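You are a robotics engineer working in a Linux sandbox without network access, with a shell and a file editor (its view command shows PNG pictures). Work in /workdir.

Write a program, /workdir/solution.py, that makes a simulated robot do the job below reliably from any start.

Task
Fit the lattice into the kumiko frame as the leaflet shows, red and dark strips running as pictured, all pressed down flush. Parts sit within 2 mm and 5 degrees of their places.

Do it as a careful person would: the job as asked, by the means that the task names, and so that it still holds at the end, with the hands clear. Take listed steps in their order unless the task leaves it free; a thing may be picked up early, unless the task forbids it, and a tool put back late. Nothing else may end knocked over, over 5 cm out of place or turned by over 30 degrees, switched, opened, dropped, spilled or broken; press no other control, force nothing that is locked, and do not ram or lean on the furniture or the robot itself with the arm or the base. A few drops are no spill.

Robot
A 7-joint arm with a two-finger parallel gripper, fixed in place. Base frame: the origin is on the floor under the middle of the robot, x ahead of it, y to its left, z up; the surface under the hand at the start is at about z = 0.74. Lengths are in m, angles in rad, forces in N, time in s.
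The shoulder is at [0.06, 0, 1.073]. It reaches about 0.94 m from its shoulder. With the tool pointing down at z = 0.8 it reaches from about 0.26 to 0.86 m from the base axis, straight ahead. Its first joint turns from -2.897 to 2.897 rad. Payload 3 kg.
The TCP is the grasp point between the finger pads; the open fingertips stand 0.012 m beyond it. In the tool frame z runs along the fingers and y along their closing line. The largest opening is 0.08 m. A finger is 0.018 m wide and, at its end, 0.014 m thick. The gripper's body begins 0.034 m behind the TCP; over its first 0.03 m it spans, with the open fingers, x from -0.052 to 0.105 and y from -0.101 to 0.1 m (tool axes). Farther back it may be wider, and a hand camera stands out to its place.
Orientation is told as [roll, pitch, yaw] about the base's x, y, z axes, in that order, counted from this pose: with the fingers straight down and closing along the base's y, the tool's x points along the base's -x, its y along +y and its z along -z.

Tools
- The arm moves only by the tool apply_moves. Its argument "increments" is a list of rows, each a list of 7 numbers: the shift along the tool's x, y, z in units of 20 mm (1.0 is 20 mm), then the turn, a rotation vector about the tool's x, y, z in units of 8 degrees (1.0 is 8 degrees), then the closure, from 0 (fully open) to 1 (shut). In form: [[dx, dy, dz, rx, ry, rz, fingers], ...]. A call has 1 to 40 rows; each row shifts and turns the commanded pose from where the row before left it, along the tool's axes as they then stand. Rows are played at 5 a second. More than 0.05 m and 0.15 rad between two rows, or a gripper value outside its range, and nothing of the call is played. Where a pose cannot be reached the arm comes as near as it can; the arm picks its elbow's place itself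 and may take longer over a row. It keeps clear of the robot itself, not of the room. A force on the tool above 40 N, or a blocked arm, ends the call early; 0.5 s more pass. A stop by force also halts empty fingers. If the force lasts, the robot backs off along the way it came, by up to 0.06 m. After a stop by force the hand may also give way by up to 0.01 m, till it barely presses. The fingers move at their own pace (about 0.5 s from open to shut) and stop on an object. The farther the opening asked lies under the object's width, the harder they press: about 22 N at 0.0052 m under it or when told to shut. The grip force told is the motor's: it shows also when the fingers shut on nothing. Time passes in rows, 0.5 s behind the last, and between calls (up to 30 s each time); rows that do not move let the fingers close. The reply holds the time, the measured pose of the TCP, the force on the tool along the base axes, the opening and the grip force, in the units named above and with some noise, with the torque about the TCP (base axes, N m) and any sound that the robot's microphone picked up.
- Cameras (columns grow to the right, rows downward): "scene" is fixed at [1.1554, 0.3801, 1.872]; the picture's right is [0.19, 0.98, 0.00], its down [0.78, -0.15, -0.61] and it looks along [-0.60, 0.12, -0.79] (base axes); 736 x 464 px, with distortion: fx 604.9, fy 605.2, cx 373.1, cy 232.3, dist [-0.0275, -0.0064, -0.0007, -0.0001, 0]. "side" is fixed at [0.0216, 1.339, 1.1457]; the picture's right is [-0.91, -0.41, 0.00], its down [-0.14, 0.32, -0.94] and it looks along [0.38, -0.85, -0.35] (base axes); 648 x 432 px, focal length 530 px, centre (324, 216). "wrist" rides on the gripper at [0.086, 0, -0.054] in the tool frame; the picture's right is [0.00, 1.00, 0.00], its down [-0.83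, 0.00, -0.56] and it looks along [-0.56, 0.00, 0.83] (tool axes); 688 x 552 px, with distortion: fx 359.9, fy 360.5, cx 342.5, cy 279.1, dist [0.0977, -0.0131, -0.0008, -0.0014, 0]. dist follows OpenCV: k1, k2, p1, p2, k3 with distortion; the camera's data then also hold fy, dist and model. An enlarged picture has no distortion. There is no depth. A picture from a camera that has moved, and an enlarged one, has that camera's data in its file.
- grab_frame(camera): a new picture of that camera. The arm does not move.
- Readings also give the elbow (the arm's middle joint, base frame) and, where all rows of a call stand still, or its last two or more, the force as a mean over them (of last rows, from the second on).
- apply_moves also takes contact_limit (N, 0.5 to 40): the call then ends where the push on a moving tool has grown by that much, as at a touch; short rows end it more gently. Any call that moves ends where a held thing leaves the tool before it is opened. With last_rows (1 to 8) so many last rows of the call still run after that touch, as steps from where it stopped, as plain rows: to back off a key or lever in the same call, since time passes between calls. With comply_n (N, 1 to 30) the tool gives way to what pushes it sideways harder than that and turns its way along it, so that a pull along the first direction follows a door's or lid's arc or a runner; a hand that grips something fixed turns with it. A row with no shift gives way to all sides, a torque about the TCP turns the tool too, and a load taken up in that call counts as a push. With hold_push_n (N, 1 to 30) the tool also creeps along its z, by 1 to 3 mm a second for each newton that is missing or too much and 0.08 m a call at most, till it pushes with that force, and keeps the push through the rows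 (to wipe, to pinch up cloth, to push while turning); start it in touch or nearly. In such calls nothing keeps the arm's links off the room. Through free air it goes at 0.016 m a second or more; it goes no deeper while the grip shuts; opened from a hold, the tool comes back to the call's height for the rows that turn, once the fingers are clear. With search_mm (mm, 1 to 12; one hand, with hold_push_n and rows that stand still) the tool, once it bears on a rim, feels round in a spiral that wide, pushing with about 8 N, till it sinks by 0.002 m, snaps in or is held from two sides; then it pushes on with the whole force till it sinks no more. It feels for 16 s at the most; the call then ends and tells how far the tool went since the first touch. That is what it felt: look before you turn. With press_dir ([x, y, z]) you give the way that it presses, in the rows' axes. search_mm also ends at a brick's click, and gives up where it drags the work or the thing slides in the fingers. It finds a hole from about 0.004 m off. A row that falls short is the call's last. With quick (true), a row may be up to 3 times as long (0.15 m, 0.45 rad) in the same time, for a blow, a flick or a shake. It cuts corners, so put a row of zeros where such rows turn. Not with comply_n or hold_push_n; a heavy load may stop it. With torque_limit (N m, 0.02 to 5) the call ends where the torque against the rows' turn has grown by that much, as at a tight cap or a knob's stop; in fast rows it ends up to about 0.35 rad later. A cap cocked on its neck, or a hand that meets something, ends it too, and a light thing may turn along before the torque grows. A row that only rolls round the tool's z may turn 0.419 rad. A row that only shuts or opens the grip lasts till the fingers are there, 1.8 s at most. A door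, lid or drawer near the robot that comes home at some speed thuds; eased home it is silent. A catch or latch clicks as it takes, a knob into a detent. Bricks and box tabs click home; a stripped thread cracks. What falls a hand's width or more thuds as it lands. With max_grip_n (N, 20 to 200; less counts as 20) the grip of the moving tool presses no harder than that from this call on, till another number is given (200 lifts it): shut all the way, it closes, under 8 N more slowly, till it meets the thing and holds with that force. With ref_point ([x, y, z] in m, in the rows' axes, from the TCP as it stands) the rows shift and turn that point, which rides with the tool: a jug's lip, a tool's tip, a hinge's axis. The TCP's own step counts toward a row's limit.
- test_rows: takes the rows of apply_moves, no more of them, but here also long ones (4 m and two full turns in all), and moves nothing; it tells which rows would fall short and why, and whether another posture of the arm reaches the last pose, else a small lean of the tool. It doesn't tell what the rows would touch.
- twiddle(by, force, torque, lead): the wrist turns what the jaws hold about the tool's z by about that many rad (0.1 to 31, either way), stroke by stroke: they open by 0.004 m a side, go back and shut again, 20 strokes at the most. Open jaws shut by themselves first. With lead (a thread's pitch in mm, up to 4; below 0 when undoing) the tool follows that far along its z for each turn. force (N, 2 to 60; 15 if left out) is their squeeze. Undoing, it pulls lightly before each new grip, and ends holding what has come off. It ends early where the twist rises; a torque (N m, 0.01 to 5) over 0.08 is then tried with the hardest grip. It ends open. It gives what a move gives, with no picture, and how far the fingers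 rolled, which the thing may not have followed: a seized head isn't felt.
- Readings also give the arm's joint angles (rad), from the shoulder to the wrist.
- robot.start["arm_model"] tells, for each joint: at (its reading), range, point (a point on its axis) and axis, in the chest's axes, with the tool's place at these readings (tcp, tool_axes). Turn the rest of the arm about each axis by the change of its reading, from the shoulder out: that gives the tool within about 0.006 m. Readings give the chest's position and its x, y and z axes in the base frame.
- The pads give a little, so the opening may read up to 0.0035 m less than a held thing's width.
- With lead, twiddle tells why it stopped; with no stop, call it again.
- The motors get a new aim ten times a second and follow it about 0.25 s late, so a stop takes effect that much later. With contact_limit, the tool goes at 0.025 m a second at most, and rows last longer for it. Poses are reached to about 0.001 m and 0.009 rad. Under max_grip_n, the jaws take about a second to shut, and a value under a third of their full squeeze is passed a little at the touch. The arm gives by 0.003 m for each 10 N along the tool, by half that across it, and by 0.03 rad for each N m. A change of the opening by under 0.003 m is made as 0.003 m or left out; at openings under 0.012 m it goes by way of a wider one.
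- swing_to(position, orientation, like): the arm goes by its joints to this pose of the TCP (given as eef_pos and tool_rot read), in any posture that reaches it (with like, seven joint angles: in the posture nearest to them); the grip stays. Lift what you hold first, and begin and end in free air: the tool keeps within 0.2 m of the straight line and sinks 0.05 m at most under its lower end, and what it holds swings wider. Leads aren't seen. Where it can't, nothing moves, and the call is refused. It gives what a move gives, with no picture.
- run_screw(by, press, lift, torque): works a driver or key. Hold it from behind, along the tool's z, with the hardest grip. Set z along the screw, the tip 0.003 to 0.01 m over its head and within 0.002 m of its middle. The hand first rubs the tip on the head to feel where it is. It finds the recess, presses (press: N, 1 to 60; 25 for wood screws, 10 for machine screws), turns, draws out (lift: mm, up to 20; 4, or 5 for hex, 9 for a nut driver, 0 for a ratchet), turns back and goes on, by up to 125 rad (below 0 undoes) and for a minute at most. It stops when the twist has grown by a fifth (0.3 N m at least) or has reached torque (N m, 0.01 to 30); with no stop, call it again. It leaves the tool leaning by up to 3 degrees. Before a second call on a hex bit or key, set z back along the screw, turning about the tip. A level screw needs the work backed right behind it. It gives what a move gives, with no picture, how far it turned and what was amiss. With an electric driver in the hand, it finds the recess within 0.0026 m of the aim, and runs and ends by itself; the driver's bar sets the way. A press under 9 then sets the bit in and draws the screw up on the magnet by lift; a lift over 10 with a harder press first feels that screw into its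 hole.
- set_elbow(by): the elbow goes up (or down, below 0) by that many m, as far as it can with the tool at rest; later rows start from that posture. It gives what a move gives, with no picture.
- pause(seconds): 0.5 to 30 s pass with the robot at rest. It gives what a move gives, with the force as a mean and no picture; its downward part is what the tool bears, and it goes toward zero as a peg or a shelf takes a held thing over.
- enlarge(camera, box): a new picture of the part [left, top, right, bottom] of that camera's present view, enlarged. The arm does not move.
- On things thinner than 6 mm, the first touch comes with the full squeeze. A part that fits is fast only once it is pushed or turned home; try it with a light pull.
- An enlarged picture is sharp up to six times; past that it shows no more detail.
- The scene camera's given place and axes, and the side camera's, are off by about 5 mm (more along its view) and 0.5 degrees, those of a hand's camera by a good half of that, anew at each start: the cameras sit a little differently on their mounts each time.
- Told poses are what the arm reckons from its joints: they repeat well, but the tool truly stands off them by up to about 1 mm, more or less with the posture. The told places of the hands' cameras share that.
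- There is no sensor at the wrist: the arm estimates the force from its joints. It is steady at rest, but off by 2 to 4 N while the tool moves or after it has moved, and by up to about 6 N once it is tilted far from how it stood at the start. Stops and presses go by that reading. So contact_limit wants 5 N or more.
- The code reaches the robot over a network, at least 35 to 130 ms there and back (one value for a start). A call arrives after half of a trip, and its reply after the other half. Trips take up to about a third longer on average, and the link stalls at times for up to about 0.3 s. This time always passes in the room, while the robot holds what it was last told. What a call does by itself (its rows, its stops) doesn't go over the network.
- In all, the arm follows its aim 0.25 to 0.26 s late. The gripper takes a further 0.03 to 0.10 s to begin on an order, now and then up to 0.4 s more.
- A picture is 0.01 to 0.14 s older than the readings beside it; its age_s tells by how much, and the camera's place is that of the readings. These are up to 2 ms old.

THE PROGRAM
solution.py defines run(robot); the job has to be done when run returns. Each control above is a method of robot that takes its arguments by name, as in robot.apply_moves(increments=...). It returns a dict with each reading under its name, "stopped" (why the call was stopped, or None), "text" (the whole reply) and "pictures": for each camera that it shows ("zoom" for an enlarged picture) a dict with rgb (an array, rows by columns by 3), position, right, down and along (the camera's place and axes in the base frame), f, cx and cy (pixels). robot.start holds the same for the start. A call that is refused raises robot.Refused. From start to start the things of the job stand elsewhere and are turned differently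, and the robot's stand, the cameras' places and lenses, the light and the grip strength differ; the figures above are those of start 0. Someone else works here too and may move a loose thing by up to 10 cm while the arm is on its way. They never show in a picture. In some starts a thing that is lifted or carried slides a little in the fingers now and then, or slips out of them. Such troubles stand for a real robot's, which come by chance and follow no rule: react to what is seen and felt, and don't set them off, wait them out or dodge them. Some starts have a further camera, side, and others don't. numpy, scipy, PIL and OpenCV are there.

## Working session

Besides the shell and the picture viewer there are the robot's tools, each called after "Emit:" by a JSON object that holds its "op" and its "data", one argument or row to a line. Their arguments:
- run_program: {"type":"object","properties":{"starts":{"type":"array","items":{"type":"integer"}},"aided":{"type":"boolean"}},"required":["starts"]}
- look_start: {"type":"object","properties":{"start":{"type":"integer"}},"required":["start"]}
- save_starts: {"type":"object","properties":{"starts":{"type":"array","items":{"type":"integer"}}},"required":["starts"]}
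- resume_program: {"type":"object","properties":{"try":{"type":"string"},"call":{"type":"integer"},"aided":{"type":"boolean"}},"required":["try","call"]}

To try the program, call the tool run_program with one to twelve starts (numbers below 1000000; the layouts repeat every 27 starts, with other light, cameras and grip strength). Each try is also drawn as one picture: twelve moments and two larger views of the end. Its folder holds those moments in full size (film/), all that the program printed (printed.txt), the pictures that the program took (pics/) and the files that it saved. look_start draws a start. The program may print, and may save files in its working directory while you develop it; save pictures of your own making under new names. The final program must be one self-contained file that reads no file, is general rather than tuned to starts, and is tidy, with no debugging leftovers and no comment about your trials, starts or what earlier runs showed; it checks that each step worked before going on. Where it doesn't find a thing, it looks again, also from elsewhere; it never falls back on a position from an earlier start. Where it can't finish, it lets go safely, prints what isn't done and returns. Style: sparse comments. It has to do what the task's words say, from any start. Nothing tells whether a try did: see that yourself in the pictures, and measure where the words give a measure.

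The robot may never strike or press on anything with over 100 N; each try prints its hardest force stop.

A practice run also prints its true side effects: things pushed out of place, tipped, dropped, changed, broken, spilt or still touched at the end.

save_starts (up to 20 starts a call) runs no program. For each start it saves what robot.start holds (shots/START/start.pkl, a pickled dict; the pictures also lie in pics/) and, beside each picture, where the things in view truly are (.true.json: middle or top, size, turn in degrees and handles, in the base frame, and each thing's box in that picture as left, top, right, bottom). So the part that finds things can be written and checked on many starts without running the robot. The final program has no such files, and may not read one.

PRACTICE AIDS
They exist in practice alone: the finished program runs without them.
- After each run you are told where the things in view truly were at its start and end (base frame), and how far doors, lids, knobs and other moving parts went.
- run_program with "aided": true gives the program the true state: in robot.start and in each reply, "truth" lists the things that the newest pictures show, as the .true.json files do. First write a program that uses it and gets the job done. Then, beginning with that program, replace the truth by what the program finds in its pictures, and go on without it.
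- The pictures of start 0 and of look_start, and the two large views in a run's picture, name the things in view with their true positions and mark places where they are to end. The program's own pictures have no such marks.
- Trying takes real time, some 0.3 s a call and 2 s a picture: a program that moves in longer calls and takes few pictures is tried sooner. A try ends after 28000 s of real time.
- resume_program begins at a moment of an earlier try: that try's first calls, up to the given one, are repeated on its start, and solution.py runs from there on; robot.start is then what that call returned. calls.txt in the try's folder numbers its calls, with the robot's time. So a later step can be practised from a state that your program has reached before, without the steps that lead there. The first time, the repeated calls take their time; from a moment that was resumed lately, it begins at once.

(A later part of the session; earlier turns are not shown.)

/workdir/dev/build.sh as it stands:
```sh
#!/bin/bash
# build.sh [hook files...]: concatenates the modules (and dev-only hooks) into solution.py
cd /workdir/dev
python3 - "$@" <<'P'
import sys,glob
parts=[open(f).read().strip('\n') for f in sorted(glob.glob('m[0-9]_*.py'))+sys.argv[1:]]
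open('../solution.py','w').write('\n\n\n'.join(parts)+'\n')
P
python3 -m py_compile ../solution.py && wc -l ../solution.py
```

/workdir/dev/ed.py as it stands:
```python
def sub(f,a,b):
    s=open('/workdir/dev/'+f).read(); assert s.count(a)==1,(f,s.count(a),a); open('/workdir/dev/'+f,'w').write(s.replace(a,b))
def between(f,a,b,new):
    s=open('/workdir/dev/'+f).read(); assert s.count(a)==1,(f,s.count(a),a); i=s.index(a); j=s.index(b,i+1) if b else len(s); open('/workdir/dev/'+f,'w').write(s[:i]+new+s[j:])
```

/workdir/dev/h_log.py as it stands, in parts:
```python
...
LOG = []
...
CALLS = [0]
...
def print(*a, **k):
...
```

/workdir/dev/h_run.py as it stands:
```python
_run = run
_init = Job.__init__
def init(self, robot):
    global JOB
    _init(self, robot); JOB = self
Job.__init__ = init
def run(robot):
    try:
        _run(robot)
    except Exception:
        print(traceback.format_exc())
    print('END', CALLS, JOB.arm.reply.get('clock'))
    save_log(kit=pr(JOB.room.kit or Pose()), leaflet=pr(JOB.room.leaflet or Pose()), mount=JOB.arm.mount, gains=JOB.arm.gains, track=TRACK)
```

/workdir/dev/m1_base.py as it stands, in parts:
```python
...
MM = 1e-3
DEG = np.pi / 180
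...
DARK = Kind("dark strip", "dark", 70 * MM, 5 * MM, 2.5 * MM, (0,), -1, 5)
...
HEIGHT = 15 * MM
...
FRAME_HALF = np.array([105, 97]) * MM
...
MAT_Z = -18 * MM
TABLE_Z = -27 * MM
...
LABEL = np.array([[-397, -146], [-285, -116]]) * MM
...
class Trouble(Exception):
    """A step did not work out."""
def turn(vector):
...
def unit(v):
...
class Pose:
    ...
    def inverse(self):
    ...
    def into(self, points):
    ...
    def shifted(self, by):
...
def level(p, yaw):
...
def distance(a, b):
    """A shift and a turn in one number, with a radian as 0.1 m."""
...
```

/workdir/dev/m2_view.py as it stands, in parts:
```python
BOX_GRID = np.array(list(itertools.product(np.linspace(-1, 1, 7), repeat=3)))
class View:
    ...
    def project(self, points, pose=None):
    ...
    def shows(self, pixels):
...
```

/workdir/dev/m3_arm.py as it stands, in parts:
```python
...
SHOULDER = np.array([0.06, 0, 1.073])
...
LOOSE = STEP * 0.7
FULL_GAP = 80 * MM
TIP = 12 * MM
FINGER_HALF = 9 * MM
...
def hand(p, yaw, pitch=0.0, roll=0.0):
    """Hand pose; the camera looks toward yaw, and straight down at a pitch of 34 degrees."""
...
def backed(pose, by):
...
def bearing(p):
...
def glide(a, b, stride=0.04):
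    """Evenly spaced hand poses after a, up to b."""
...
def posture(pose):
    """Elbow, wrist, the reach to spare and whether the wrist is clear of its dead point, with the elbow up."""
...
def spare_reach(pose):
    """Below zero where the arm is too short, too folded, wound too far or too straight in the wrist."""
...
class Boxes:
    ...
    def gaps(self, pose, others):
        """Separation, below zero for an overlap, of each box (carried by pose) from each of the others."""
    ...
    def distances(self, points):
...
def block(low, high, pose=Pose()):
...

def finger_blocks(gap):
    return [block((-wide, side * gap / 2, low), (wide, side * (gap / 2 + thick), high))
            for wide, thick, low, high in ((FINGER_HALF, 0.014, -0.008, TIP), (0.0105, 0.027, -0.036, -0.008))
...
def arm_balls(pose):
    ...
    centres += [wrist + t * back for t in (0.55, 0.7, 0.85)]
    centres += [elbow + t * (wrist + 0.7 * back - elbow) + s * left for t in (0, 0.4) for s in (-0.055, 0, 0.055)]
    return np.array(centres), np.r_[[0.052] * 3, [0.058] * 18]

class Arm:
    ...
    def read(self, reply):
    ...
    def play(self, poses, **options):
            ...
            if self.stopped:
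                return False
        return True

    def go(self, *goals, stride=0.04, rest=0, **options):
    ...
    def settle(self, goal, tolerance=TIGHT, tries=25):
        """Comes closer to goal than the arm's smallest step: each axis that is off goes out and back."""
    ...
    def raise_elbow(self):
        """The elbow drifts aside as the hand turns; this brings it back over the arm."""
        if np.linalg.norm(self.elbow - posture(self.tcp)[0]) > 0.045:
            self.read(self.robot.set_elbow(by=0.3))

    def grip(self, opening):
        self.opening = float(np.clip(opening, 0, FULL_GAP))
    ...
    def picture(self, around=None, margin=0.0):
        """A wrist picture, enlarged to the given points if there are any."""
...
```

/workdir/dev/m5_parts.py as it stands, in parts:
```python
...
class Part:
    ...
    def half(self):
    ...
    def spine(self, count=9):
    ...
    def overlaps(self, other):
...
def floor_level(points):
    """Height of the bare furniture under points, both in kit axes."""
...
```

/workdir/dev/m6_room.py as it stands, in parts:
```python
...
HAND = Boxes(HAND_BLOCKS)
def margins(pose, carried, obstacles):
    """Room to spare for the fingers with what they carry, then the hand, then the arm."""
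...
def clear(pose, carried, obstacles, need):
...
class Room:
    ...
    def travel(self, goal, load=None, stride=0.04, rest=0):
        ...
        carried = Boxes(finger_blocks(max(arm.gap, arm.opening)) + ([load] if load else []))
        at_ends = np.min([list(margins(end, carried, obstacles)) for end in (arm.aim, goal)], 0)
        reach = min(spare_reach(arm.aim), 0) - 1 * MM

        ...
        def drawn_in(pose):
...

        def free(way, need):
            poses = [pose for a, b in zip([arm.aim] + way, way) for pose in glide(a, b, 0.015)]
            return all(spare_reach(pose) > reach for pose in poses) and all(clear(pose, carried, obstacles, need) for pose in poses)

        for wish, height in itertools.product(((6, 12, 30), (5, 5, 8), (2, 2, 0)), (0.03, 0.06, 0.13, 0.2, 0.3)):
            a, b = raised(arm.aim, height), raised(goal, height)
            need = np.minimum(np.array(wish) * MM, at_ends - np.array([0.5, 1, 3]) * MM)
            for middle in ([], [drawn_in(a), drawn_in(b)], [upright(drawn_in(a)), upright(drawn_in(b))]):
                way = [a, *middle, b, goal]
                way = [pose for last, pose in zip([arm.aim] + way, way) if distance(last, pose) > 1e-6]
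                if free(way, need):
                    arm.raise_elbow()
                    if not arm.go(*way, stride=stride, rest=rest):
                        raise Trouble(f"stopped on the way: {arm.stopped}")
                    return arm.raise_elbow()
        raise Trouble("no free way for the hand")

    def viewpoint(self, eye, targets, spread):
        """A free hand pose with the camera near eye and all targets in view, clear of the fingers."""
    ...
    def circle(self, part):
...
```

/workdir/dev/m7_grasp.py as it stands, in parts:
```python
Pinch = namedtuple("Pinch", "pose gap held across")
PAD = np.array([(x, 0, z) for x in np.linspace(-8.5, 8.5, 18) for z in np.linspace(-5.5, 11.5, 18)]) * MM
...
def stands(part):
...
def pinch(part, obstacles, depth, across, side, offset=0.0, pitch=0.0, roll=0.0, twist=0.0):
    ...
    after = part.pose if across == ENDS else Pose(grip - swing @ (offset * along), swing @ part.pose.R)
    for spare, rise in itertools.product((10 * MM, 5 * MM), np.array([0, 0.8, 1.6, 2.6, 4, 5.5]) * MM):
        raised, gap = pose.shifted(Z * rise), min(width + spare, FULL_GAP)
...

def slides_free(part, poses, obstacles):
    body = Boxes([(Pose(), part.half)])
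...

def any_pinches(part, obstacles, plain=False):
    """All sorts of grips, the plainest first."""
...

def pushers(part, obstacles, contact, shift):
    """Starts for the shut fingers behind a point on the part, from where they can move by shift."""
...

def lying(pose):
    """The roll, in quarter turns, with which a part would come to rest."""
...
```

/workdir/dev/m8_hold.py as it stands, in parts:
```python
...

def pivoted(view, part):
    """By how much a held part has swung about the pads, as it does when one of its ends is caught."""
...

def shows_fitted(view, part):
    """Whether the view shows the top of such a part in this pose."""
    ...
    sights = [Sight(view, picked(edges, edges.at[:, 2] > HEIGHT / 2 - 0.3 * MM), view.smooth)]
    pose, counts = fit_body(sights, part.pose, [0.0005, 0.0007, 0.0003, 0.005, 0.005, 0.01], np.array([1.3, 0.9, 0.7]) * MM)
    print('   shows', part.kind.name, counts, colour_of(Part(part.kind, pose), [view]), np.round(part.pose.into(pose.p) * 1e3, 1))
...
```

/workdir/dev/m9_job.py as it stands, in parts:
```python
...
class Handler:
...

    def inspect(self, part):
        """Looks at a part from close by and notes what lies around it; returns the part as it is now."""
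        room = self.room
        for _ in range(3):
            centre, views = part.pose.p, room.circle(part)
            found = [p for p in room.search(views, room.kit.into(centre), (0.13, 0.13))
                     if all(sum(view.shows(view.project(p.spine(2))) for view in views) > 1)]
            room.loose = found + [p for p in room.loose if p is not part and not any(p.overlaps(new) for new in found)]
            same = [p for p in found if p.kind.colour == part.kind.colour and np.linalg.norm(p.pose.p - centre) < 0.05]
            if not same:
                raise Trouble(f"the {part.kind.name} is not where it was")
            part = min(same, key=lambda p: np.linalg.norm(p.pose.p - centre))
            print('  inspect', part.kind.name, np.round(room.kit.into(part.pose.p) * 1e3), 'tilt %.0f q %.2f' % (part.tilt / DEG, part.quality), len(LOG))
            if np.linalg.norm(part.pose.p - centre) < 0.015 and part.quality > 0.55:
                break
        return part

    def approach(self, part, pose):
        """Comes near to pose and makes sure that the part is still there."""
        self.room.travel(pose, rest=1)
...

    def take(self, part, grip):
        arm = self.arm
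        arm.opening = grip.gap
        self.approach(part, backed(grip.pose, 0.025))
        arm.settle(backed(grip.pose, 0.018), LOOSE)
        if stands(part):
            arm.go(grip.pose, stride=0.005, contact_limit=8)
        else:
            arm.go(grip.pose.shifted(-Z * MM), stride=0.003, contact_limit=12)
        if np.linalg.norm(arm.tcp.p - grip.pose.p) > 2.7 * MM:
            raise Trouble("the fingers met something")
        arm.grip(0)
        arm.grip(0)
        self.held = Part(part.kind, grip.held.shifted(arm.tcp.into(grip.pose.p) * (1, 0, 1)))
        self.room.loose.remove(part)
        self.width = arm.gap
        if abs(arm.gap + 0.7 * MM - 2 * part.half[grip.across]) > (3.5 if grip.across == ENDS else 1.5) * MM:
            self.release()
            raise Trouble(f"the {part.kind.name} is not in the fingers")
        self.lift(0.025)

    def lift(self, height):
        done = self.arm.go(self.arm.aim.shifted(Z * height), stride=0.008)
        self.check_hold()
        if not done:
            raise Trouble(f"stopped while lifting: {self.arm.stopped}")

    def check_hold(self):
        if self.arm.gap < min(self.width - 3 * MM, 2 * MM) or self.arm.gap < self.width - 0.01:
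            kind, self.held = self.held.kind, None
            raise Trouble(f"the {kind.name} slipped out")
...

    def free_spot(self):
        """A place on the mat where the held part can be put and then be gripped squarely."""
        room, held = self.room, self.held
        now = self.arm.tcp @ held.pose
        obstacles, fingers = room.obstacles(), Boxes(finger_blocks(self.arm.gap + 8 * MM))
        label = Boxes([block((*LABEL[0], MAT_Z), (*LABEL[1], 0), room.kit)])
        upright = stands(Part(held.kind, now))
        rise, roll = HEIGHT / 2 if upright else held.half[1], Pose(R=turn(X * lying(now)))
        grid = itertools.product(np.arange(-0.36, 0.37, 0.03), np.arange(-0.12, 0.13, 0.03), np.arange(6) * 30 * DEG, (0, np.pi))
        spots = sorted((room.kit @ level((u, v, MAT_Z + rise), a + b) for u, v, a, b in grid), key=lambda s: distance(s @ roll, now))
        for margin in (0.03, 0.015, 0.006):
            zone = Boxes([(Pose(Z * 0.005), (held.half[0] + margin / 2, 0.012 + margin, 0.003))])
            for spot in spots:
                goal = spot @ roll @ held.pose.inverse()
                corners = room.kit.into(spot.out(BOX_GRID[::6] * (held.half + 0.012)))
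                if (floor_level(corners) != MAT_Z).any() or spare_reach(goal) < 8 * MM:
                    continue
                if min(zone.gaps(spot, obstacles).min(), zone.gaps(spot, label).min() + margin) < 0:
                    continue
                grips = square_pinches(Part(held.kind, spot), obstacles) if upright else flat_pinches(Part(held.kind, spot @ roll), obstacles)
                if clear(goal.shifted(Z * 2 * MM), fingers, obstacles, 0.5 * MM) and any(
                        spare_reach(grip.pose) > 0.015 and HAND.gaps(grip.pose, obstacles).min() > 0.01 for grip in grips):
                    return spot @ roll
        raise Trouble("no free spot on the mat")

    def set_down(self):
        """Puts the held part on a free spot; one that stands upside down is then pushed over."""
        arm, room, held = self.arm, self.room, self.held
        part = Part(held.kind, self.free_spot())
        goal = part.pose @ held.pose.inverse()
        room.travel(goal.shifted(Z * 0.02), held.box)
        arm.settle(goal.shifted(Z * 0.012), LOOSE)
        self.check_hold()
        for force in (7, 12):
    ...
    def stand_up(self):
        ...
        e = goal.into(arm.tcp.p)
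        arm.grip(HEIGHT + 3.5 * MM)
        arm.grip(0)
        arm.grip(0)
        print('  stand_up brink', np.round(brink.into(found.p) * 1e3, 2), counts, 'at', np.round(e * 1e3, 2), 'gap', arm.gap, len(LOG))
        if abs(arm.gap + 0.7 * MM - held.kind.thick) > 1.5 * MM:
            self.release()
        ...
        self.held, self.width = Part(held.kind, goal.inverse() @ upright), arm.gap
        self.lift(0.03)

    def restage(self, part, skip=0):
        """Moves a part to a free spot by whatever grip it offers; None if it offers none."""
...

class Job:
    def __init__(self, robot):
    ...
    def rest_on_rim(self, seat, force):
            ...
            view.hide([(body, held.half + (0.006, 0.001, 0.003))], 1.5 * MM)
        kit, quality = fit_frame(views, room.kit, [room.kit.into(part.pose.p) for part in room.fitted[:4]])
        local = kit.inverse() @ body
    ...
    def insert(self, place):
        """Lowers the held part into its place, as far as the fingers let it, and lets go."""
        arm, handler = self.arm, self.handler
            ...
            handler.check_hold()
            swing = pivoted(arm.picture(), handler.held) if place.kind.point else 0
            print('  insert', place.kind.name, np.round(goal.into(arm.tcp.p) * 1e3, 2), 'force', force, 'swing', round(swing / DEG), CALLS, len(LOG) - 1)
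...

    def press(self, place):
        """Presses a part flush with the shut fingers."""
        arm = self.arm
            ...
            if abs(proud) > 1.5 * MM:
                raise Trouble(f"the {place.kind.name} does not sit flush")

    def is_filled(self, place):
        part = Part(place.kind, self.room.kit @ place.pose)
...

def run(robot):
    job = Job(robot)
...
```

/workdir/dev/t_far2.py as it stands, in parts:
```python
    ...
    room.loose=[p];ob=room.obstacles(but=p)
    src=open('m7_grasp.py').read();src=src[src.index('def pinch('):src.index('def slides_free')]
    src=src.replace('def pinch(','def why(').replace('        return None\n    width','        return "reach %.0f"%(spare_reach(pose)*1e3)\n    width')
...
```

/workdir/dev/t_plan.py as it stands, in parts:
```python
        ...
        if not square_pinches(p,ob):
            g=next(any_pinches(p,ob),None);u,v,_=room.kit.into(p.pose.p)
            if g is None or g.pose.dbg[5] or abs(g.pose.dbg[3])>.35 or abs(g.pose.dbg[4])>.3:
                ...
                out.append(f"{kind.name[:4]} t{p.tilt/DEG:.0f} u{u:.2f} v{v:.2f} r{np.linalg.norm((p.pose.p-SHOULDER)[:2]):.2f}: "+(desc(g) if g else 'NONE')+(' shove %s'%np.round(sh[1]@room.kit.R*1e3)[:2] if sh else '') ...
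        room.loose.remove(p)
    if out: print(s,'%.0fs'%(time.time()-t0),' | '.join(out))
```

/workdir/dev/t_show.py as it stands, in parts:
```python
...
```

View /tmp/a.png

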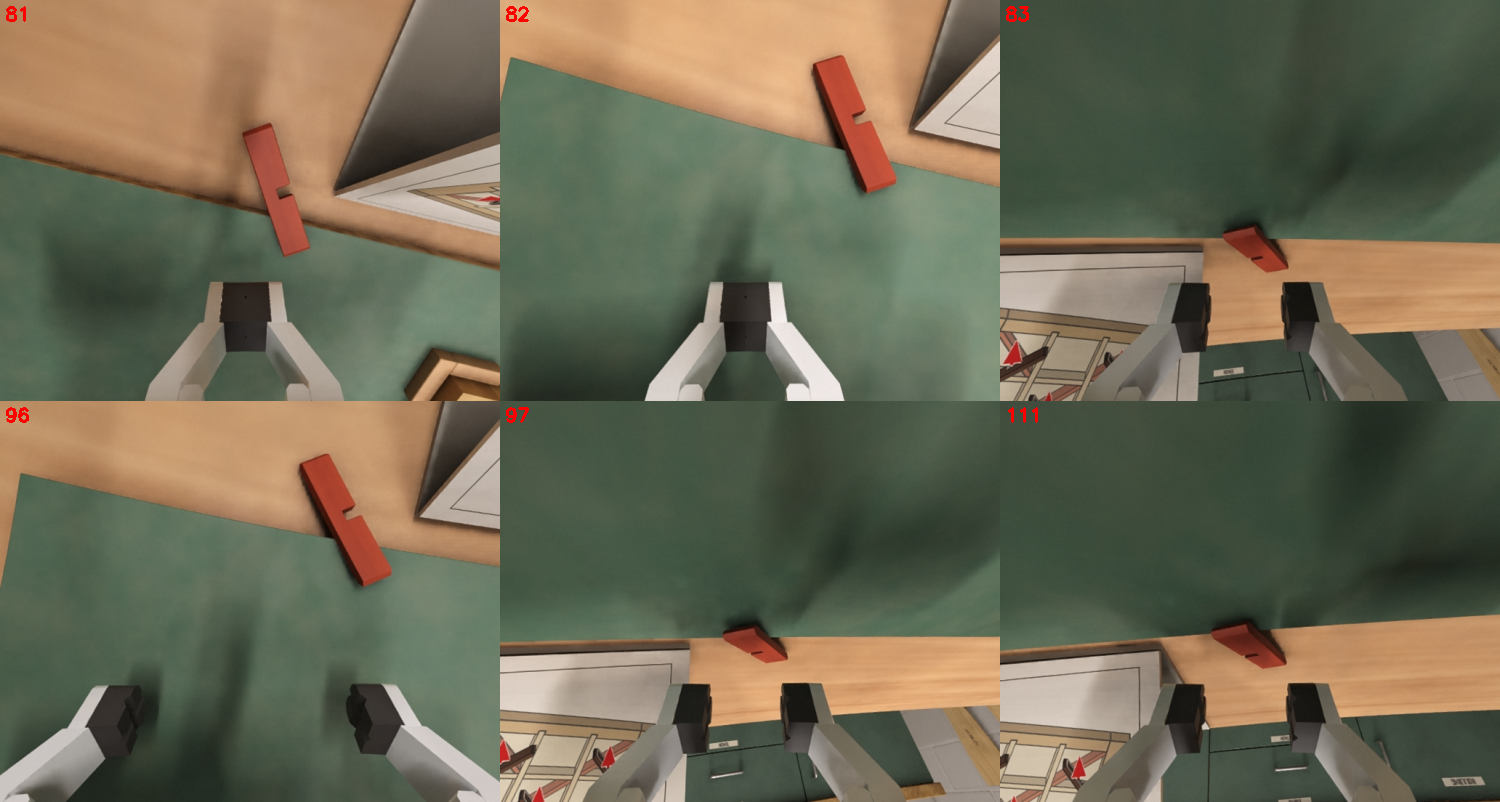

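```bash
cd /workdir/dev; sed -n '18,24p;56,64p' ../runs/021_start12/out.txt | cut -c1-120; W=500 N=3 python3 t_show.py 21:12 33 34 35 105 119 123;  K=6 python3 t_tr.py 21:12 106
```

```text
   press 15 0.62 None
   shows short bar [[78 78]] pale [ 0.   0.3 -0. ]
Trying again: the short bar is not where it was. [118] 36
survey [0, 1, 5, 5] leaflet [ -4. 190. -26.] 46
  inspect short bar [254. 124. -11.] tilt 0 q 0.81 49
  stage short bar [ 1. -1.  0.  0.  0.  0.]
  inspect short bar [271. 121. -11.] tilt 0 q 0.84 53
  stage red strip [ 1.     1.     0.     0.    -0.314  0.   ]
Trying again: the fingers met something. [335] 106
survey [0, 0, 2, 5] leaflet [ -4. 190. -26.] 116
  inspect red strip [-396.  -43.  -10.] tilt 0 q 0.77 119
  stage red strip [1.   1.   0.   0.14 0.   0.  ]
  inspect red strip [-359.  -30.  -10.] tilt 4 q 0.63 123
  rest 124 q 0.90 0.91 [ 0.   0.5 -0.7] [ 0.3 -0.  -0. ] 0.0047
  insert red strip [-0.64  0.46  0.13] force 10 swing -1 [386] 126
   press 15 0.54 None
106 [-279.2 -128.1   17.3] lean [-14.  11.] hd -219 F [-1.   1.5  1.8] spare 22 elb [-16.  35.  -7.]
106 [-278.9 -130.1   19.2] lean [-14.  11.] hd -219 F [-0.5  1.3  0. ] spare 20 elb [-15.  33.  -7.]
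106 [-280.3 -136.7    6.2] lean [-15.  11.] hd -219 F [ 0.5  0.4 -0.8] spare 12 elb [-13.  26.  -8.]
106 [-278.7 -129.1   20. ] lean [-14.  12.] hd -219 F [ 0.6  1.4 -1.8] spare 22 elb [-16.  34.  -8.]
106 [-422.6   43.9  215.9] lean [-14. -18.] hd -219 F [ 2.   2.2 -0.5] spare 39 elb [-0. 15. -2.]
```

View /tmp/a.png

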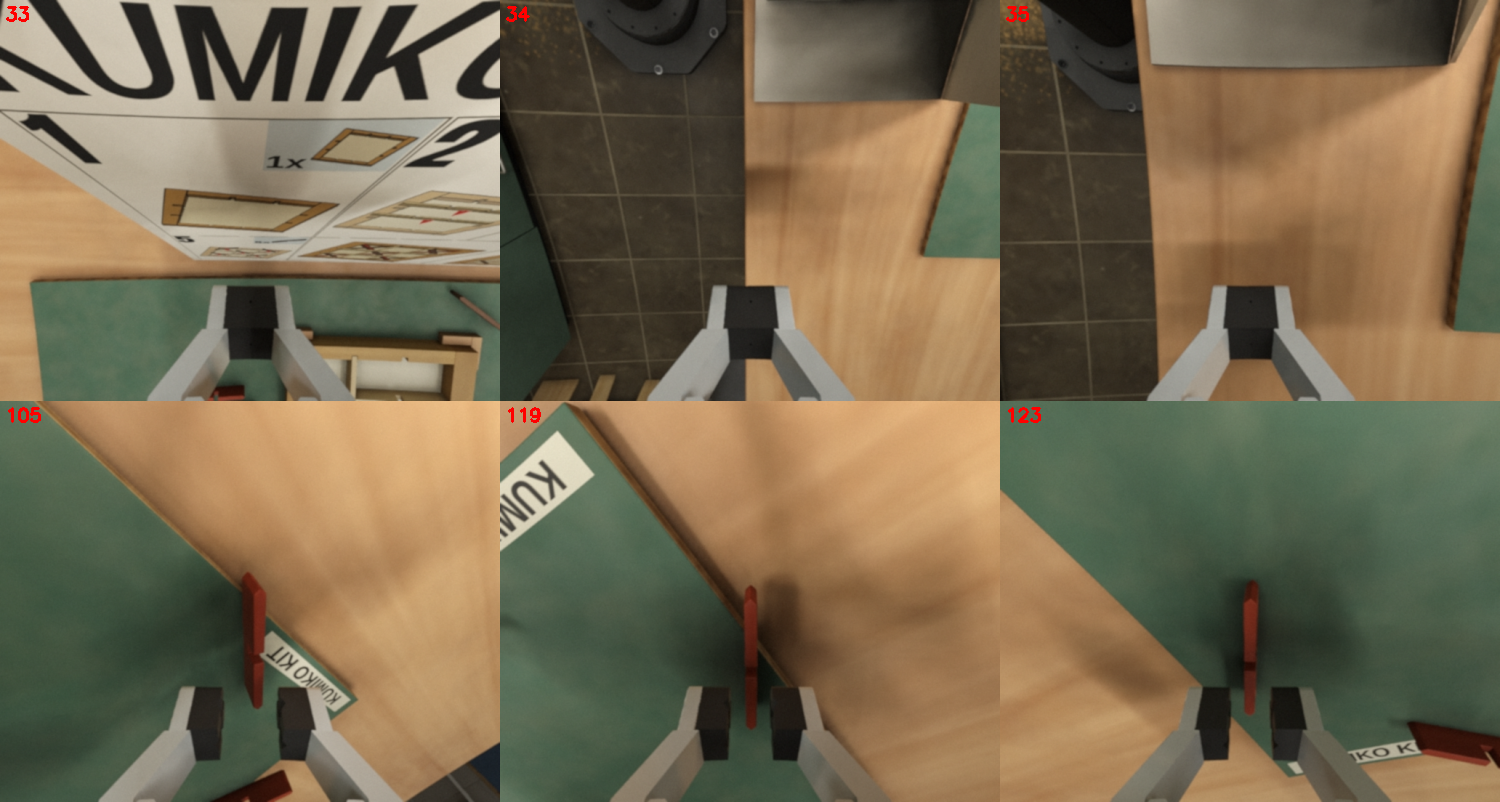

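```bash
cd /workdir/dev; python3 - <<'P'
from ed import *
# arm
sub('m3_arm.py','''for t in (0, 0.4) for s in (-0.055, 0, 0.055)]
    return np.array(centres), np.r_[[0.052] * 3, [0.058] * 18]''','''for t in (0.4, 0) for s in (-0.06, 0, 0.06)]
    return np.array(centres), np.r_[[0.052] * 3, [0.058] * 15, [0.064] * 3]''')
between('m3_arm.py','        if np.linalg.norm(self.elbow - posture','    def grip(','''        elbow, wrist, *_ = posture(self.tcp)
        out = unit(wrist - SHOULDER)
        aside = (self.elbow - SHOULDER) @ unit(np.cross(Z, out))
        if abs(aside) > 0.006 + 0.13 * np.linalg.norm(np.cross(elbow - SHOULDER, out)):
            self.read(self.robot.set_elbow(by=0.3))

''')
sub('m3_arm.py','''def finger_blocks(gap):
    return [block((-wide, side * gap / 2, low), (wide, side * (gap / 2 + thick), high))''','''def finger_blocks(gap, girth=0.0):
    return [block((-wide - girth, side * gap / 2, low), (wide + girth, side * (gap / 2 + thick + girth), high))''')
# travel
between('m6_room.py','        at_ends = np.min','        reach = min(','''        at_start, at_goal = (np.array(list(margins(end, carried, obstacles))) - np.array([0.5, 1, 3]) * MM for end in (arm.aim, goal))
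''')
between('m6_room.py','        def free(way, need):','        raise Trouble("no free way','''        def free(way, need):
            poses = [pose for a, b in zip(way, way[1:]) for pose in glide(a, b, 0.015)]
            return all(spare_reach(pose) > reach for pose in poses) and all(clear(pose, carried, obstacles, need) for pose in poses)

        for wish, height in itertools.product(np.array([(6, 12, 30), (5, 5, 8), (2, 2, 0)]) * MM, (0.03, 0.06, 0.13, 0.2, 0.3)):
            a, b = raised(arm.aim, height), raised(goal, height)
            need = np.clip(np.minimum(at_start, at_goal), (0, 0, -6 * MM), wish)
            if not free([arm.aim, a], np.minimum(need, at_start)):
                continue
            for middle in ([], [drawn_in(a), drawn_in(b)], [upright(drawn_in(a)), upright(drawn_in(b))]):
                way = [a, *middle, b, goal]
                if free(way, need):
                    arm.raise_elbow()
                    way = [pose for last, pose in zip([arm.aim] + way, way) if distance(last, pose) > 1e-6]
                    if not arm.go(*way, stride=stride, rest=rest):
                        raise Trouble(f"stopped on the way: {arm.stopped}")
                    return arm.raise_elbow()
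''')
# grasp
sub('m7_grasp.py','"pose gap held across")','"pose gap held across roomy")')
between('m7_grasp.py','    for spare, rise in itertools.product((10','def slides_free','''    for roomy, spare, rise in itertools.product((True, False), (10 * MM, 5 * MM), np.array([0, 0.8, 1.6, 2.6, 4, 5.5]) * MM):
        raised, gap = pose.shifted(Z * rise), min(width + spare, FULL_GAP)
        held = raised.inverse() @ after
        if pad_contact(part, held, across) < 14:
            continue
        fingers, need = Boxes(finger_blocks(gap, roomy * 1.5 * MM)), np.array([0.6, 0.6 + 3 * roomy, 15 * roomy]) * MM
        if all(clear(step, fingers, obstacles, need) for step in (raised.shifted(Z * 0.7 * MM), backed(raised, 0.02))):
            swept = [Pose(grip, turn(Z * twist * t)) @ part.pose.shifted(-grip) for t in (0.33, 0.67, 1)]
            return None if turns and not slides_free(part, swept, obstacles) else Pinch(raised, gap, held, across, roomy)
    return None


''')
between('m7_grasp.py','def any_pinches','def pushers','''def any_pinches(part, obstacles, daring):
    """Grips, the plainest first; daring 0 keeps the hand near upright, 1 leans it far, 2 also twists and squeezes in."""
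    pitches = np.array([0, -8, 8, -15, 15, -20, 22, -24, 30, 35, 40, 46] if daring else [0, -15, 15]) * DEG
    rolls = np.array([0, -9, 9, -18, 18][:5 if daring else 3] if stands(part) else [0]) * DEG
    twists = np.array([0, -20, 20, -40, 40] if daring > 1 else [0]) * DEG
    offsets = np.linspace(-1, 1, 9 if daring and not part.kind.point else 5) * (part.half[0] - 0.014)
    options = list(itertools.product([FACES if stands(part) else EDGES], (1, -1), offsets, pitches, rolls, twists))
    if part.kind.point:
        offsets = np.array([0] if stands(part) else [0, -3, 3, -6, 6]) * MM
        options += itertools.product([ENDS], (1, -1), offsets, pitches, [0], twists / 4)

    def awkward(option):
        across, _, offset, pitch, roll, twist = option
        weight = 4 if across == ENDS else 1
        return 0.6 * (across == ENDS) + abs(pitch) + 2 * abs(roll) + weight * (8 * abs(offset) + 2 * abs(twist))

    tight = []
    for option in sorted(options, key=awkward):
        found = pinch(part, obstacles, 10.5 * MM if stands(part) else part.kind.thick, *option)
        if found:
            found.pose.dbg = option
            if found.roomy:
                yield found
            else:
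                tight.append(found)
    if daring > 1:
        yield from tight


''')
between('m7_grasp.py','def pushers','def lying','''TIP_CORNERS = np.array([(x, y, TIP) for x in (-FINGER_HALF, FINGER_HALF) for y in (-0.014, 0.014)])
Shove = namedtuple("Shove", "start shift end on_top")


def can_move(start, shift, obstacles):
    path = [start.shifted(Z * 0.025)] + [start.shifted(t * shift) for t in (0, 0.33, 0.67, 1)]
    return all(spare_reach(step) > 1.5 * MM and clear(step, SHUT, obstacles, np.array([1, 3, 8]) * MM) for step in path)


def pushers(part, contact, way):
    """Poses of the shut fingers behind a point on the part."""
    body = Boxes([part.box])
    bottom = part.pose.p[2] + part.pose.R[2, 0] * part.pose.into(contact)[0] - (HEIGHT / 2 if stands(part) else part.half[1])
    leans = [(0, 0), (-12, 0), (12, 0), (0, 12), (0, -12), (-20, 0), (22, 0), (0, 20), (0, -20), (32, 0)]
    for (pitch, roll), quarter, rise in itertools.product(leans, range(4), (1.5 * MM, 4 * MM)[:1 + stands(part)]):
        R = hand((0, 0, 0), part.pose.yaw + quarter * 90 * DEG, pitch * DEG, roll * DEG).R
        corners = TIP_CORNERS @ R.T
        start = Pose(np.r_[contact[:2] - corners.mean(0)[:2], bottom + rise - corners[:, 2].min()], R)
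        while SHUT.gaps(start, body).min() < 3 * MM:
            start = start.shifted(-way * MM)
        yield start


def draggers(part, way):
    """Poses of the shut fingertips on top of a flat part, ahead of its middle."""
    ahead = part.pose.R[:, 0] @ way
    for lean, along, quarter in itertools.product((0, 12, 22, 30, 38), (0.3, 0.6), range(4)):
        contact = part.pose.out(X * along * ahead * part.half[0]) + Z * part.half[1]
        R = turn(Z * bearing(contact)) @ turn(Y * -lean * DEG) @ hand((0, 0, 0), quarter * 90 * DEG).R
        corners = TIP_CORNERS @ R.T
        yield Pose(contact - corners[corners[:, 2] < corners[:, 2].min() + 0.1 * MM].mean(0), R)


def shoves(room, part):
    """Pushes and drags that bring a part to where it can be gripped."""
    obstacles, axes = room.obstacles(but=part), turn(Z * part.pose.yaw)
    floor = floor_level(room.kit.into(part.spine())).max() + room.kit.p[2]
    flat = Pose([*part.pose.p[:2], floor + (HEIGHT / 2 if stands(part) else part.half[1])], axes @ turn(X * lying(part.pose)))
    pushes = [(axis, sign, lever) for axis, lever in ((0, 0), (1, 0), (1, -0.75), (1, 0.75)) for sign in (-1, 1)]
    for daring, far, (axis, sign, lever) in itertools.product((0, 1), (0.025, 0.04, 0.06, 0.09), pushes):
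        way, arm = sign * axes[:, axis], lever * part.half[0]
        steps = far * np.linspace(0.25, 1, 4)
        poses = [flat.shifted(way * step) for step in steps]
        if lever:
            radius = np.copysign(np.hypot(arm, part.half[0]), arm)
            pivot = flat.p + (arm - radius) * axes[:, 0]
            poses = [Pose(pivot, turn(Z * np.arctan(sign * step / radius))) @ flat.shifted(-pivot) for step in steps]
            if far > 0.55 * abs(radius):
                continue
        if not slides_free(part, poses, obstacles) or floor_level(room.kit.into(poses[-1].p)) + room.kit.p[2] < floor - MM:
            continue
        contact = flat.p + arm * axes[:, 0] - (axis == 0) * part.half[0] * way
        options = (Shove(start, way * (far + 3 * MM), poses[-1], False) for start in pushers(part, contact, way))
        if not stands(part) and not lever:
            options = itertools.chain(options, (Shove(start, way * far, poses[-1], True) for start in draggers(part, way)))
        shove = next((option for option in options if can_move(option.start, option.shift, obstacles)), None)
        if shove and any(any_pinches(Part(part.kind, shove.end), obstacles, daring)):
            yield shove


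''')
between('m8_hold.py','def pivoted','def shows_fitted','')
sub('m8_hold.py','[0.0005, 0.0007, 0.0003, 0.005, 0.005, 0.01], np.array([1.3, 0.9, 0.7]) * MM','[0.001, 0.001, 0.0003, 0.005, 0.005, 0.01], np.array([2, 1.3, 0.9, 0.7]) * MM')

# handler
between('m9_job.py','    def inspect(','    def approach','''    def inspect(self, part):
        """Looks at a part from close by and notes what lies around it; returns the part as it is now, or None."""
        room = self.room
        for _ in range(3):
            centre, views = part.pose.p, room.circle(part)
            found = [p for p in room.search(views, room.kit.into(centre), (0.13, 0.13))
                     if all(sum(view.shows(view.project(p.spine(2))) for view in views) > 1)]
            room.loose = found + [p for p in room.loose if p is not part and not any(p.overlaps(new) for new in found)]
            same = [p for p in found if p.kind.colour == part.kind.colour and np.linalg.norm(p.pose.p - centre) < 0.05]
            if not same:
                print('  inspect: no', part.kind.name, np.round(room.kit.into(centre) * 1e3), 'q %.2f' % part.quality, len(LOG))
                return None
            part = min(same, key=lambda p: np.linalg.norm(p.pose.p - centre))
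            print('  inspect', part.kind.name, np.round(room.kit.into(part.pose.p) * 1e3), 'tilt %.0f q %.2f' % (part.tilt / DEG, part.quality), len(LOG))
            if np.linalg.norm(part.pose.p - centre) < 0.015 and part.quality > 0.55:
                break
        return part

''')
between('m9_job.py','    def take(','    def lift(','''    def take(self, part, grip):
        arm = self.arm
        arm.opening = grip.gap
        self.approach(part, backed(grip.pose, 0.025))
        arm.settle(backed(grip.pose, 0.018), LOOSE)
        for force in (8, 13):
            if stands(part):
                arm.go(grip.pose, stride=0.005, contact_limit=force)
            else:
                arm.go(grip.pose.shifted(-Z * MM), stride=0.003, contact_limit=force + 4)
            if np.linalg.norm(arm.tcp.p - grip.pose.p) < 2.2 * MM:
                break
            print('  take short', np.round(grip.pose.into(arm.tcp.p) * 1e3, 1), force)
        if np.linalg.norm(arm.tcp.p - grip.pose.p) > 3 * MM:
            raise Trouble("the fingers met something")
        self.room.loose.remove(part)
        self.close_on(Part(part.kind, grip.held.shifted(arm.tcp.into(grip.pose.p) * (1, 0, 1))), grip.across)
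        self.lift(0.025)

    def close_on(self, held, across):
        arm = self.arm
        arm.grip(0)
        arm.grip(0)
        self.held, self.width = held, arm.gap
        if abs(arm.gap + 0.7 * MM - 2 * held.half[across]) > (3.5 if across == ENDS else 1.5) * MM:
            print('  gap', arm.gap)
            self.release()
            raise Trouble(f"the {held.kind.name} is not in the fingers")

''')
between('m9_job.py','    def free_spot(','        room.travel(goal.shifted(Z * 0.02), held.box)','''    def free_spot(self):
        """A place on the mat where the held part can be put and then be gripped squarely, and the hand's pose for it."""
        room, held = self.room, self.held
        now = self.arm.tcp @ held.pose
        obstacles, fingers = room.obstacles(), Boxes(finger_blocks(min(self.arm.gap + 8 * MM, FULL_GAP)))
        label = Boxes([block((*LABEL[0], MAT_Z), (*LABEL[1], 0), room.kit)])
        upright = stands(Part(held.kind, now))
        rise, roll = HEIGHT / 2 if upright else held.half[1], Pose(R=turn(X * lying(now)))
        grid = itertools.product(np.arange(-0.36, 0.37, 0.03), np.arange(-0.12, 0.13, 0.03), np.arange(12) * 30 * DEG)
        spots = sorted((room.kit @ level((u, v, MAT_Z + rise), yaw) for u, v, yaw in grid), key=lambda s: distance(s @ roll, now))
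        hold = roll @ held.pose.inverse()
        hold = hold.shifted(Z * max(-rise - fingers.gaps(hold, FLOOR).min(), 0))
        for margin in (0.03, 0.015, 0.006):
            zone = Boxes([(Pose(Z * 0.005), (held.half[0] + margin / 2, 0.012 + margin, 0.003))])
            for spot in spots:
                goal = spot @ hold
                corners = room.kit.into(spot.out(BOX_GRID[::6] * (held.half + 0.012)))
                if (floor_level(corners) != MAT_Z).any() or spare_reach(goal) < 8 * MM:
                    continue
                if min(zone.gaps(spot, obstacles).min(), zone.gaps(spot, label).min() + margin) < 0:
                    continue
                if not clear(goal.shifted(Z * 2 * MM), fingers, obstacles, (1 * MM, 1 * MM, margin)):
                    continue
                grips = square_pinches(Part(held.kind, spot), obstacles) if upright else flat_pinches(Part(held.kind, spot @ roll), obstacles)
                if any(spare_reach(grip.pose) > 0.015 and HAND.gaps(grip.pose, obstacles).min() > 0.01 for grip in grips):
                    return Part(held.kind, spot @ roll), goal
        raise Trouble("no free spot on the mat")

    def set_down(self):
        """Puts the held part on a free spot; one that stands upside down is then pushed over."""
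        arm, room, held = self.arm, self.room, self.held
        part, goal = self.free_spot()
''')
sub('m9_job.py','BRINK = ','FLOOR = Boxes([block((-1, -1, -1), (1, 1, 0))])\nBRINK = ')
between('m9_job.py','''        arm.grip(HEIGHT + 3.5 * MM)''','''        self.lift(0.03)''','''        arm.grip(HEIGHT + 3.5 * MM)
        print('  stand_up brink', np.round(brink.into(found.p) * 1e3, 2), counts, 'at', np.round(e * 1e3, 2), len(LOG))
        upright = level(ledge.p + Z * (TABLE_Z - MAT_Z - held.half[1] + HEIGHT / 2), ledge.yaw)
        self.close_on(Part(held.kind, goal.inverse() @ upright), FACES)
''')
between('m9_job.py','    def restage(','class Job:','''    def restage(self, part, daring, skip=0):
        """Moves a part to a free spot by whatever grip it offers; None if it offers none."""
        grips = list(itertools.islice(any_pinches(part, self.room.obstacles(but=part), daring), skip + 1))
        if not grips:
            return None
        print('  stage', part.kind.name, np.round(grips[-1].pose.dbg, 3), grips[-1].roomy)
        self.take(part, grips[-1])
        return self.set_down()

    def shove(self, part):
        """Pushes or drags a part to where it can be gripped; None if there is no way to."""
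        arm, shove = self.arm, next(shoves(self.room, part), None)
        if shove is None:
            return None
        print('  shove', part.kind.name, np.round(shove.shift @ self.room.kit.R * 1e3), shove.on_top)
        arm.opening = 0
        self.approach(part, shove.start.shifted(Z * 0.025))
        if shove.on_top:
            arm.go(shove.start.shifted(-Z * 8 * MM), stride=0.002, contact_limit=8)
            print('   on top', np.round((arm.tcp.p - shove.start.p) * 1e3, 1))
            pressed = shove.start.shifted(Z * (arm.tcp.p[2] - shove.start.p[2] - 2 * MM))
            arm.go(pressed, pressed.shifted(shove.shift), stride=0.003, rest=2)
            print('   dragged', np.round((arm.tcp.p - shove.start.p - shove.shift) * 1e3, 1), arm.reply['force'])
        elif arm.go(shove.start, stride=0.005, contact_limit=8):
            arm.go(shove.start.shifted(shove.shift), stride=0.004, contact_limit=10)
            arm.go(arm.aim.shifted(-unit(shove.shift) * 4 * MM))
        arm.go(arm.aim.shifted(Z * 0.025), stride=0.005)
        part.pose = shove.end
        return part

    def make_room(self, part):
        """Takes away a neighbour that may be in the fingers' way; None if there is none."""
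        room = self.room
        near = {other: Boxes([other.box]).distances(part.spine()).min() for other in room.loose if other is not part}
        for other in sorted(near, key=near.get):
            if near[other] < 0.05 and any(any_pinches(other, room.obstacles(but=other), 1)):
                other = self.inspect(other)
                if other:
                    self.restage(other, 1)
                return part
        return None

    def shift(self, part, setbacks):
        """Brings a part to a better place; after setbacks, other ways are tried first."""
        ways = [lambda: self.restage(part, 1, setbacks), lambda: self.shove(part), lambda: self.make_room(part),
                lambda: self.restage(part, 2, setbacks)]
        first = setbacks // 2 % len(ways)
        for way in ways[first:] + ways[:first]:
            moved = way()
            if moved:
                return moved
        raise Trouble(f"no way to grip a {part.kind.name}")

    def setbacks_at(self, part):
        return sum(np.linalg.norm(part.pose.p - p) < 0.015 for p in self.setbacks)

    def on_frame(self, part):
        return np.all(abs(self.room.kit.into(part.spine())[:, :2]) < FRAME_HALF - 5 * MM, 1).any()

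    def choose(self, kind):
        """The part to deal with next: whatever lies on the frame, else the surest and easiest of this kind."""
        room = self.room
        strays = [p for p in room.loose if self.on_frame(p) and self.setbacks_at(p) < 4]
        own = sorted((p for p in room.loose if p.kind is kind), key=lambda p: -p.quality)
        needed = kind.count - sum(p.kind is kind for p in room.fitted)
        if not strays + own:
            raise Trouble(f"no {kind.name} is in sight")
        return strays[0] if strays else min(own, key=lambda p: (
            self.setbacks_at(p), p not in own[:needed], not square_pinches(p, room.obstacles(but=p)), p.tilt // (5 * DEG)))

    def fetch(self, kind):
        """Gets a part of this kind into the fingers, upright and gripped squarely."""
        room, part = self.room, None
        for _ in range(14):
            if part not in room.loose or part.kind is not kind:
                part = self.choose(kind)
            setbacks = self.setbacks_at(part)
            self.setbacks.append(part.pose.p)
            part = self.inspect(part)
            if part is None or part.kind is not kind and not self.on_frame(part):
                continue
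            obstacles = room.obstacles(but=part)
            grips = [grip for grip in square_pinches(part, obstacles) + flat_pinches(part, obstacles) if grip.roomy]
            if grips and setbacks < 2 and part.kind is kind:
                self.take(part, min(grips, key=lambda grip: winding(grip.pose)))
                if stands(part):
                    return
                self.stand_up()
                part = self.set_down()
            else:
                part = self.shift(part, setbacks)
        raise Trouble(f"the {kind.name} does not come to stand")


''')
between('m9_job.py','''            swing = pivoted''','    def press(','''            print('  insert', place.kind.name, np.round(goal.into(arm.tcp.p) * 1e3, 2), 'force', force, CALLS, len(LOG) - 1)
            if proud < (10.5 if place.kind is DARK else 3) * MM:
                held, there = handler.held, goal.shifted(Z * proud)
                handler.release()
                if self.press(place):
                    return
                arm.opening = 0.016
                self.room.travel(there.shifted(Z * 0.025), rest=3)
                arm.go(there.shifted(-Z * MM), stride=0.003, contact_limit=8)
                handler.close_on(held, FACES)
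            handler.lift(HEIGHT + 0.012 - proud)
        raise Trouble(f"the {place.kind.name} does not go in")

''')
sub('m9_job.py','''        """Lowers the held part into its place, as far as the fingers let it, and lets go."""''','''        """Lowers the held part into its place as far as the fingers let it, lets go and presses it home."""''')
sub('m9_job.py','''        """Presses a part flush with the shut fingers."""''','''        """Presses a part down with the shut fingers; True if it then sits flush."""''')
sub('m9_job.py','''                raise Trouble(f"the {place.kind.name} does not sit flush")
''','''                return False
        return True
''')
between('m9_job.py','    def is_filled(','def run(','''    def bars(self):
        return [self.room.kit.into(part.pose.p) for part in self.room.fitted if not part.kind.point]

    def is_filled(self, place):
        for height in (0.06, 0.1):
            self.room.travel(self.over(place, height), rest=1)
            view = self.arm.picture()
            kit, quality = fit_frame([view], self.room.kit, self.bars())
            if shows_fitted(view, Part(place.kind, (kit if quality > 0.5 else self.room.kit) @ place.pose)):
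                return True
        return False

    def put_away(self):
        """Empties the hand and draws it back."""
        arm, handler = self.arm, self.handler
        if handler.held and arm.gap > 2 * MM:
            handler.width = arm.gap
            handler.lift(0.02)
            handler.set_down()
        handler.held = None
        arm.go(backed(arm.aim, 0.02))

    def fill(self, place):
        inserted, troubled = False, False
        for _ in range(8):
            try:
                if troubled:
                    self.put_away()
                    if inserted and self.is_filled(place) and self.press(place):
                        return
                    inserted = False
                    self.survey()
                self.handler.fetch(place.kind)
                inserted = True
                self.insert(place)
                if self.is_filled(place):
                    return
                raise Trouble(f"the {place.kind.name} is not seen in its place")
            except (Trouble, self.arm.robot.Refused) as trouble:
                print(f"Trying again: {trouble}.", CALLS, len(LOG))
                troubled = True
        raise Trouble(f"a {place.kind.name} could not be fitted")

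    def build(self):
        self.survey()
        while self.todo:
            self.fill(self.todo[0])
            place = self.todo.pop(0)
            self.room.fitted.append(Part(place.kind, self.room.kit @ place.pose))
        self.room.travel(self.over(places()[4], 0.15))


''')
sub('m9_job.py','[room.kit.into(part.pose.p) for part in room.fitted[:4]]','self.bars()')
P
python3 - <<'P'
import re
s=open('/workdir/dev/t_plan.py').read()
a=s.index("            g=next(any_pinches(p,ob),None)");b=s.index("        room.loose.remove(p)")
s=s[:a]+'''            g=next(any_pinches(p,ob,1),None);u,v,_=room.kit.into(p.pose.p)
            if g is None or abs(g.pose.dbg[3])>.4 or abs(g.pose.dbg[4])>.3:
                sh=next(shoves(room,p),None) if g is None else None
                g2=next(any_pinches(p,ob,2),None) if g is None else None
                out.append(f"{kind.name[:4]} t{p.tilt/DEG:.0f} u{u:.2f} v{v:.2f} r{np.linalg.norm((p.pose.p-SHOULDER)[:2]):.2f}: "+(desc(g) if g else 'none')+(' %s %s'%('DRAG' if sh.on_top else 'shove',np.round(sh.shift@room.kit.R*1e3)[:2]) if sh else '')+(' daring '+desc(g2)+('' if g2.roomy else ' tight') if g2 else ''))
'''+s[b:]
open('/workdir/dev/t_plan.py','w').write(s)
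P
(python3 t_plan.py $(seq 0 13) > /tmp/p1.txt & python3 t_plan.py $(seq 14 26) > /tmp/p2.txt; wait); cat /tmp/p1.txt /tmp/p2.txt
```

```text
0 3s shor t0 u0.21 v-0.11 r0.84: F o0 p-8 r18 t0 | dark t0 u0.38 v0.02 r0.83: F o0 p-24 r0 t0 | dark t0 u0.15 v0.15 r0.58: F o10 p0 r-18 t0
1 9s dark t0 u0.30 v-0.14 r0.86: none daring E o0 p35 r0 t0 tight
3 2s red  t0 u-0.20 v0.15 r0.55: F o-21 p30 r0 t0
4 39s long t0 u-0.13 v0.16 r0.77: none shove [-43.   2.] daring F o-79 p-20 r-18 t20 tight | dark t90 u0.24 v0.18 r0.84: none DRAG [-27. -29.] daring D o-21 p30 r0 t20
5 2s long t0 u-0.30 v0.17 r0.85: F o0 p8 r-18 t0
6 26s long t0 u0.04 v0.16 r0.82: none shove [ -3. -43.] | dark t0 u0.30 v0.15 r0.86: F o-10 p8 r18 t0
9 9s dark t0 u0.29 v-0.14 r0.86: none daring F o21 p-24 r18 t-20
10 3s dark t90 u0.30 v0.18 r0.87: none
12 1s red  t0 u-0.28 v-0.14 r0.84: F o-21 p8 r-18 t0
13 3s red  t90 u-0.26 v-0.17 r0.83: none DRAG [24. -6.] daring E o6 p22 r0 t0 tight | dark t0 u0.35 v-0.09 r0.84: F o0 p-8 r-18 t0
14 2s shor t0 u0.31 v0.16 r0.88: F o-72 p15 r-18 t0
16 1s red  t90 u-0.24 v0.18 r0.86: none DRAG [ 22. -34.] daring D o21 p-15 r0 t-20 | dark t0 u0.23 v0.16 r0.87: F o-21 p15 r18 t0
18 3s red  t0 u-0.27 v-0.15 r0.85: F o10 p-24 r0 t0
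19 1s long t0 u-0.15 v0.14 r0.74: F o0 p0 r18 t0
20 8s red  t90 u-0.27 v0.18 r0.81: none daring E o-3 p8 r0 t5 tight
22 28s shor t0 u0.12 v-0.02 r0.63: none shove [ -1. -28.] daring F o72 p0 r0 t0 tight
23 7s red  t0 u-0.26 v0.17 r0.52: F o-21 p30 r0 t0 | red  t90 u-0.29 v-0.16 r0.84: none daring E o0 p-20 r0 t0 tight | dark t0 u0.34 v-0.11 r0.85: E o0 p35 r0 t0
24 1s shor t0 u0.32 v0.17 r0.89: F o36 p-20 r-18 t0
25 4s red  t90 u-0.27 v0.20 r0.82: none daring D o0 p35 r0 t0 tight
26 5s dark t0 u0.30 v-0.14 r0.86: none daring E o0 p30 r0 t0 tight
```

```bash
cd /workdir/dev; python3 - <<'P'
from ed import *
sub('m3_arm.py','''def finger_blocks(gap, girth=0.0):
    return [block((-wide - girth, side * gap / 2, low), (wide + girth, side * (gap / 2 + thick + girth), high))
            for wide, thick, low, high in ((FINGER_HALF, 0.014, -0.008, TIP), (0.0105, 0.027, -0.036, -0.008))
            for side in (-1, 1)]''','''def finger_blocks(gap, girth=0.0):
    """Boxes around the fingers; girth widens them above their very tips."""
    sizes = [(FINGER_HALF, 0.014, -0.008, TIP), (0.0105, 0.027, -0.036, -0.008)]
    if girth:
        sizes.append((FINGER_HALF + girth, 0.014 + girth, -0.008, TIP - girth))
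    return [block((-wide, side * gap / 2, low), (wide, side * (gap / 2 + thick), high))
            for wide, thick, low, high in sizes for side in (-1, 1)]''')
P
cat > h_hard.py <<'P'
def build(self):
    self.survey()
    room, handler = self.room, self.handler
    hard = [p for p in room.loose if p.quality > 0.5 and not (stands(p) and any(any_pinches(p, room.obstacles(but=p), 0)))]
    print('hard', [(p.kind.name, np.round(room.kit.into(p.pose.p) * 1e3)[:2].tolist()) for p in hard])
    for target in hard:
        where = [target.pose.p]
        handler.choose = lambda kind: min((p for p in room.loose if p.kind is kind), key=lambda p: np.linalg.norm(p.pose.p - where[0]))
        for attempt in range(4):
            try:
                handler.fetch(target.kind)
                print('FETCHED', target.kind.name, attempt, CALLS, len(LOG))
                handler.set_down()
                break
            except (Trouble, self.arm.robot.Refused) as trouble:
                print(f"Trying again: {trouble}.", CALLS, len(LOG))
                self.put_away()
                self.survey()
    self.todo = []
Job.build = build
P
./build.sh h_log.py h_hard.py h_run.py
cat > t_far2.py <<'P'
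from t_plan import *
room=world(10)
p=max((p for p in room.loose if p.kind is DARK),key=lambda p:np.linalg.norm((p.pose.p-SHOULDER)[:2]))
room.loose=[p];ob=room.obstacles(but=p);print(room.kit.into(p.spine(2)))
for way in (p.pose.R[:,0],-p.pose.R[:,0]):
  print('way',way@room.kit.R)
  for st in list(draggers(p,way))[16:]:
    if spare_reach(st)>0: print(round(spare_reach(st)*1e3),np.round(np.array(list(margins(st,SHUT,ob)))*1e3),can_move(st,way*.025,ob))
  for far in (.025,.04,.06,.09):
    q=Part(DARK,p.pose.shifted(way*far));print(far,slides_free(p,[q.pose],ob),[desc(g) for g in itertools.islice(any_pinches(q,ob,2),2)])
P
python3 t_far2.py
```

```text
1843 ../solution.py
[[ 0.264  0.18  -0.025]
 [ 0.334  0.188 -0.025]]
way [0.993 0.122 0.   ]
0 [  4. -13.  65.] False
0 [ 4. -6. 65.] False
12 [  4. -29.  48.] False
9 [  3. -25.  52.] False
12 [ 4. -5. 48.] False
9 [  3. -25.  52.] False
6 [  4. -29.  52.] False
3 [  3. -25.  56.] False
6 [ 4.  1. 52.] False
3 [  3. -25.  56.] False
0.025 True []
0.04 True []
0.06 True []
0.09 True []
way [-0.993 -0.122  0.   ]
11 [  4. -14.  65.] False
7 [  4. -12.  67.] False
11 [  4. -14.  65.] False
7 [  4. -12.  67.] False
16 [  3. -13.  65.] False
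13 [  4. -12.  67.] False
16 [  3. -12.  65.] False
13 [  4. -12.  67.] False
22 [  3. -29.  42.] False
19 [  3. -25.  45.] False
22 [ 3. -7. 42.] False
19 [  3. -25.  45.] False
28 [  2. -29.  40.] False
25 [  3. -25.  43.] False
28 [ 2. -5. 40.] False
25 [  3. -25.  43.] False
0.025 False []
0.04 False []
0.06 False []
0.09 False []
```

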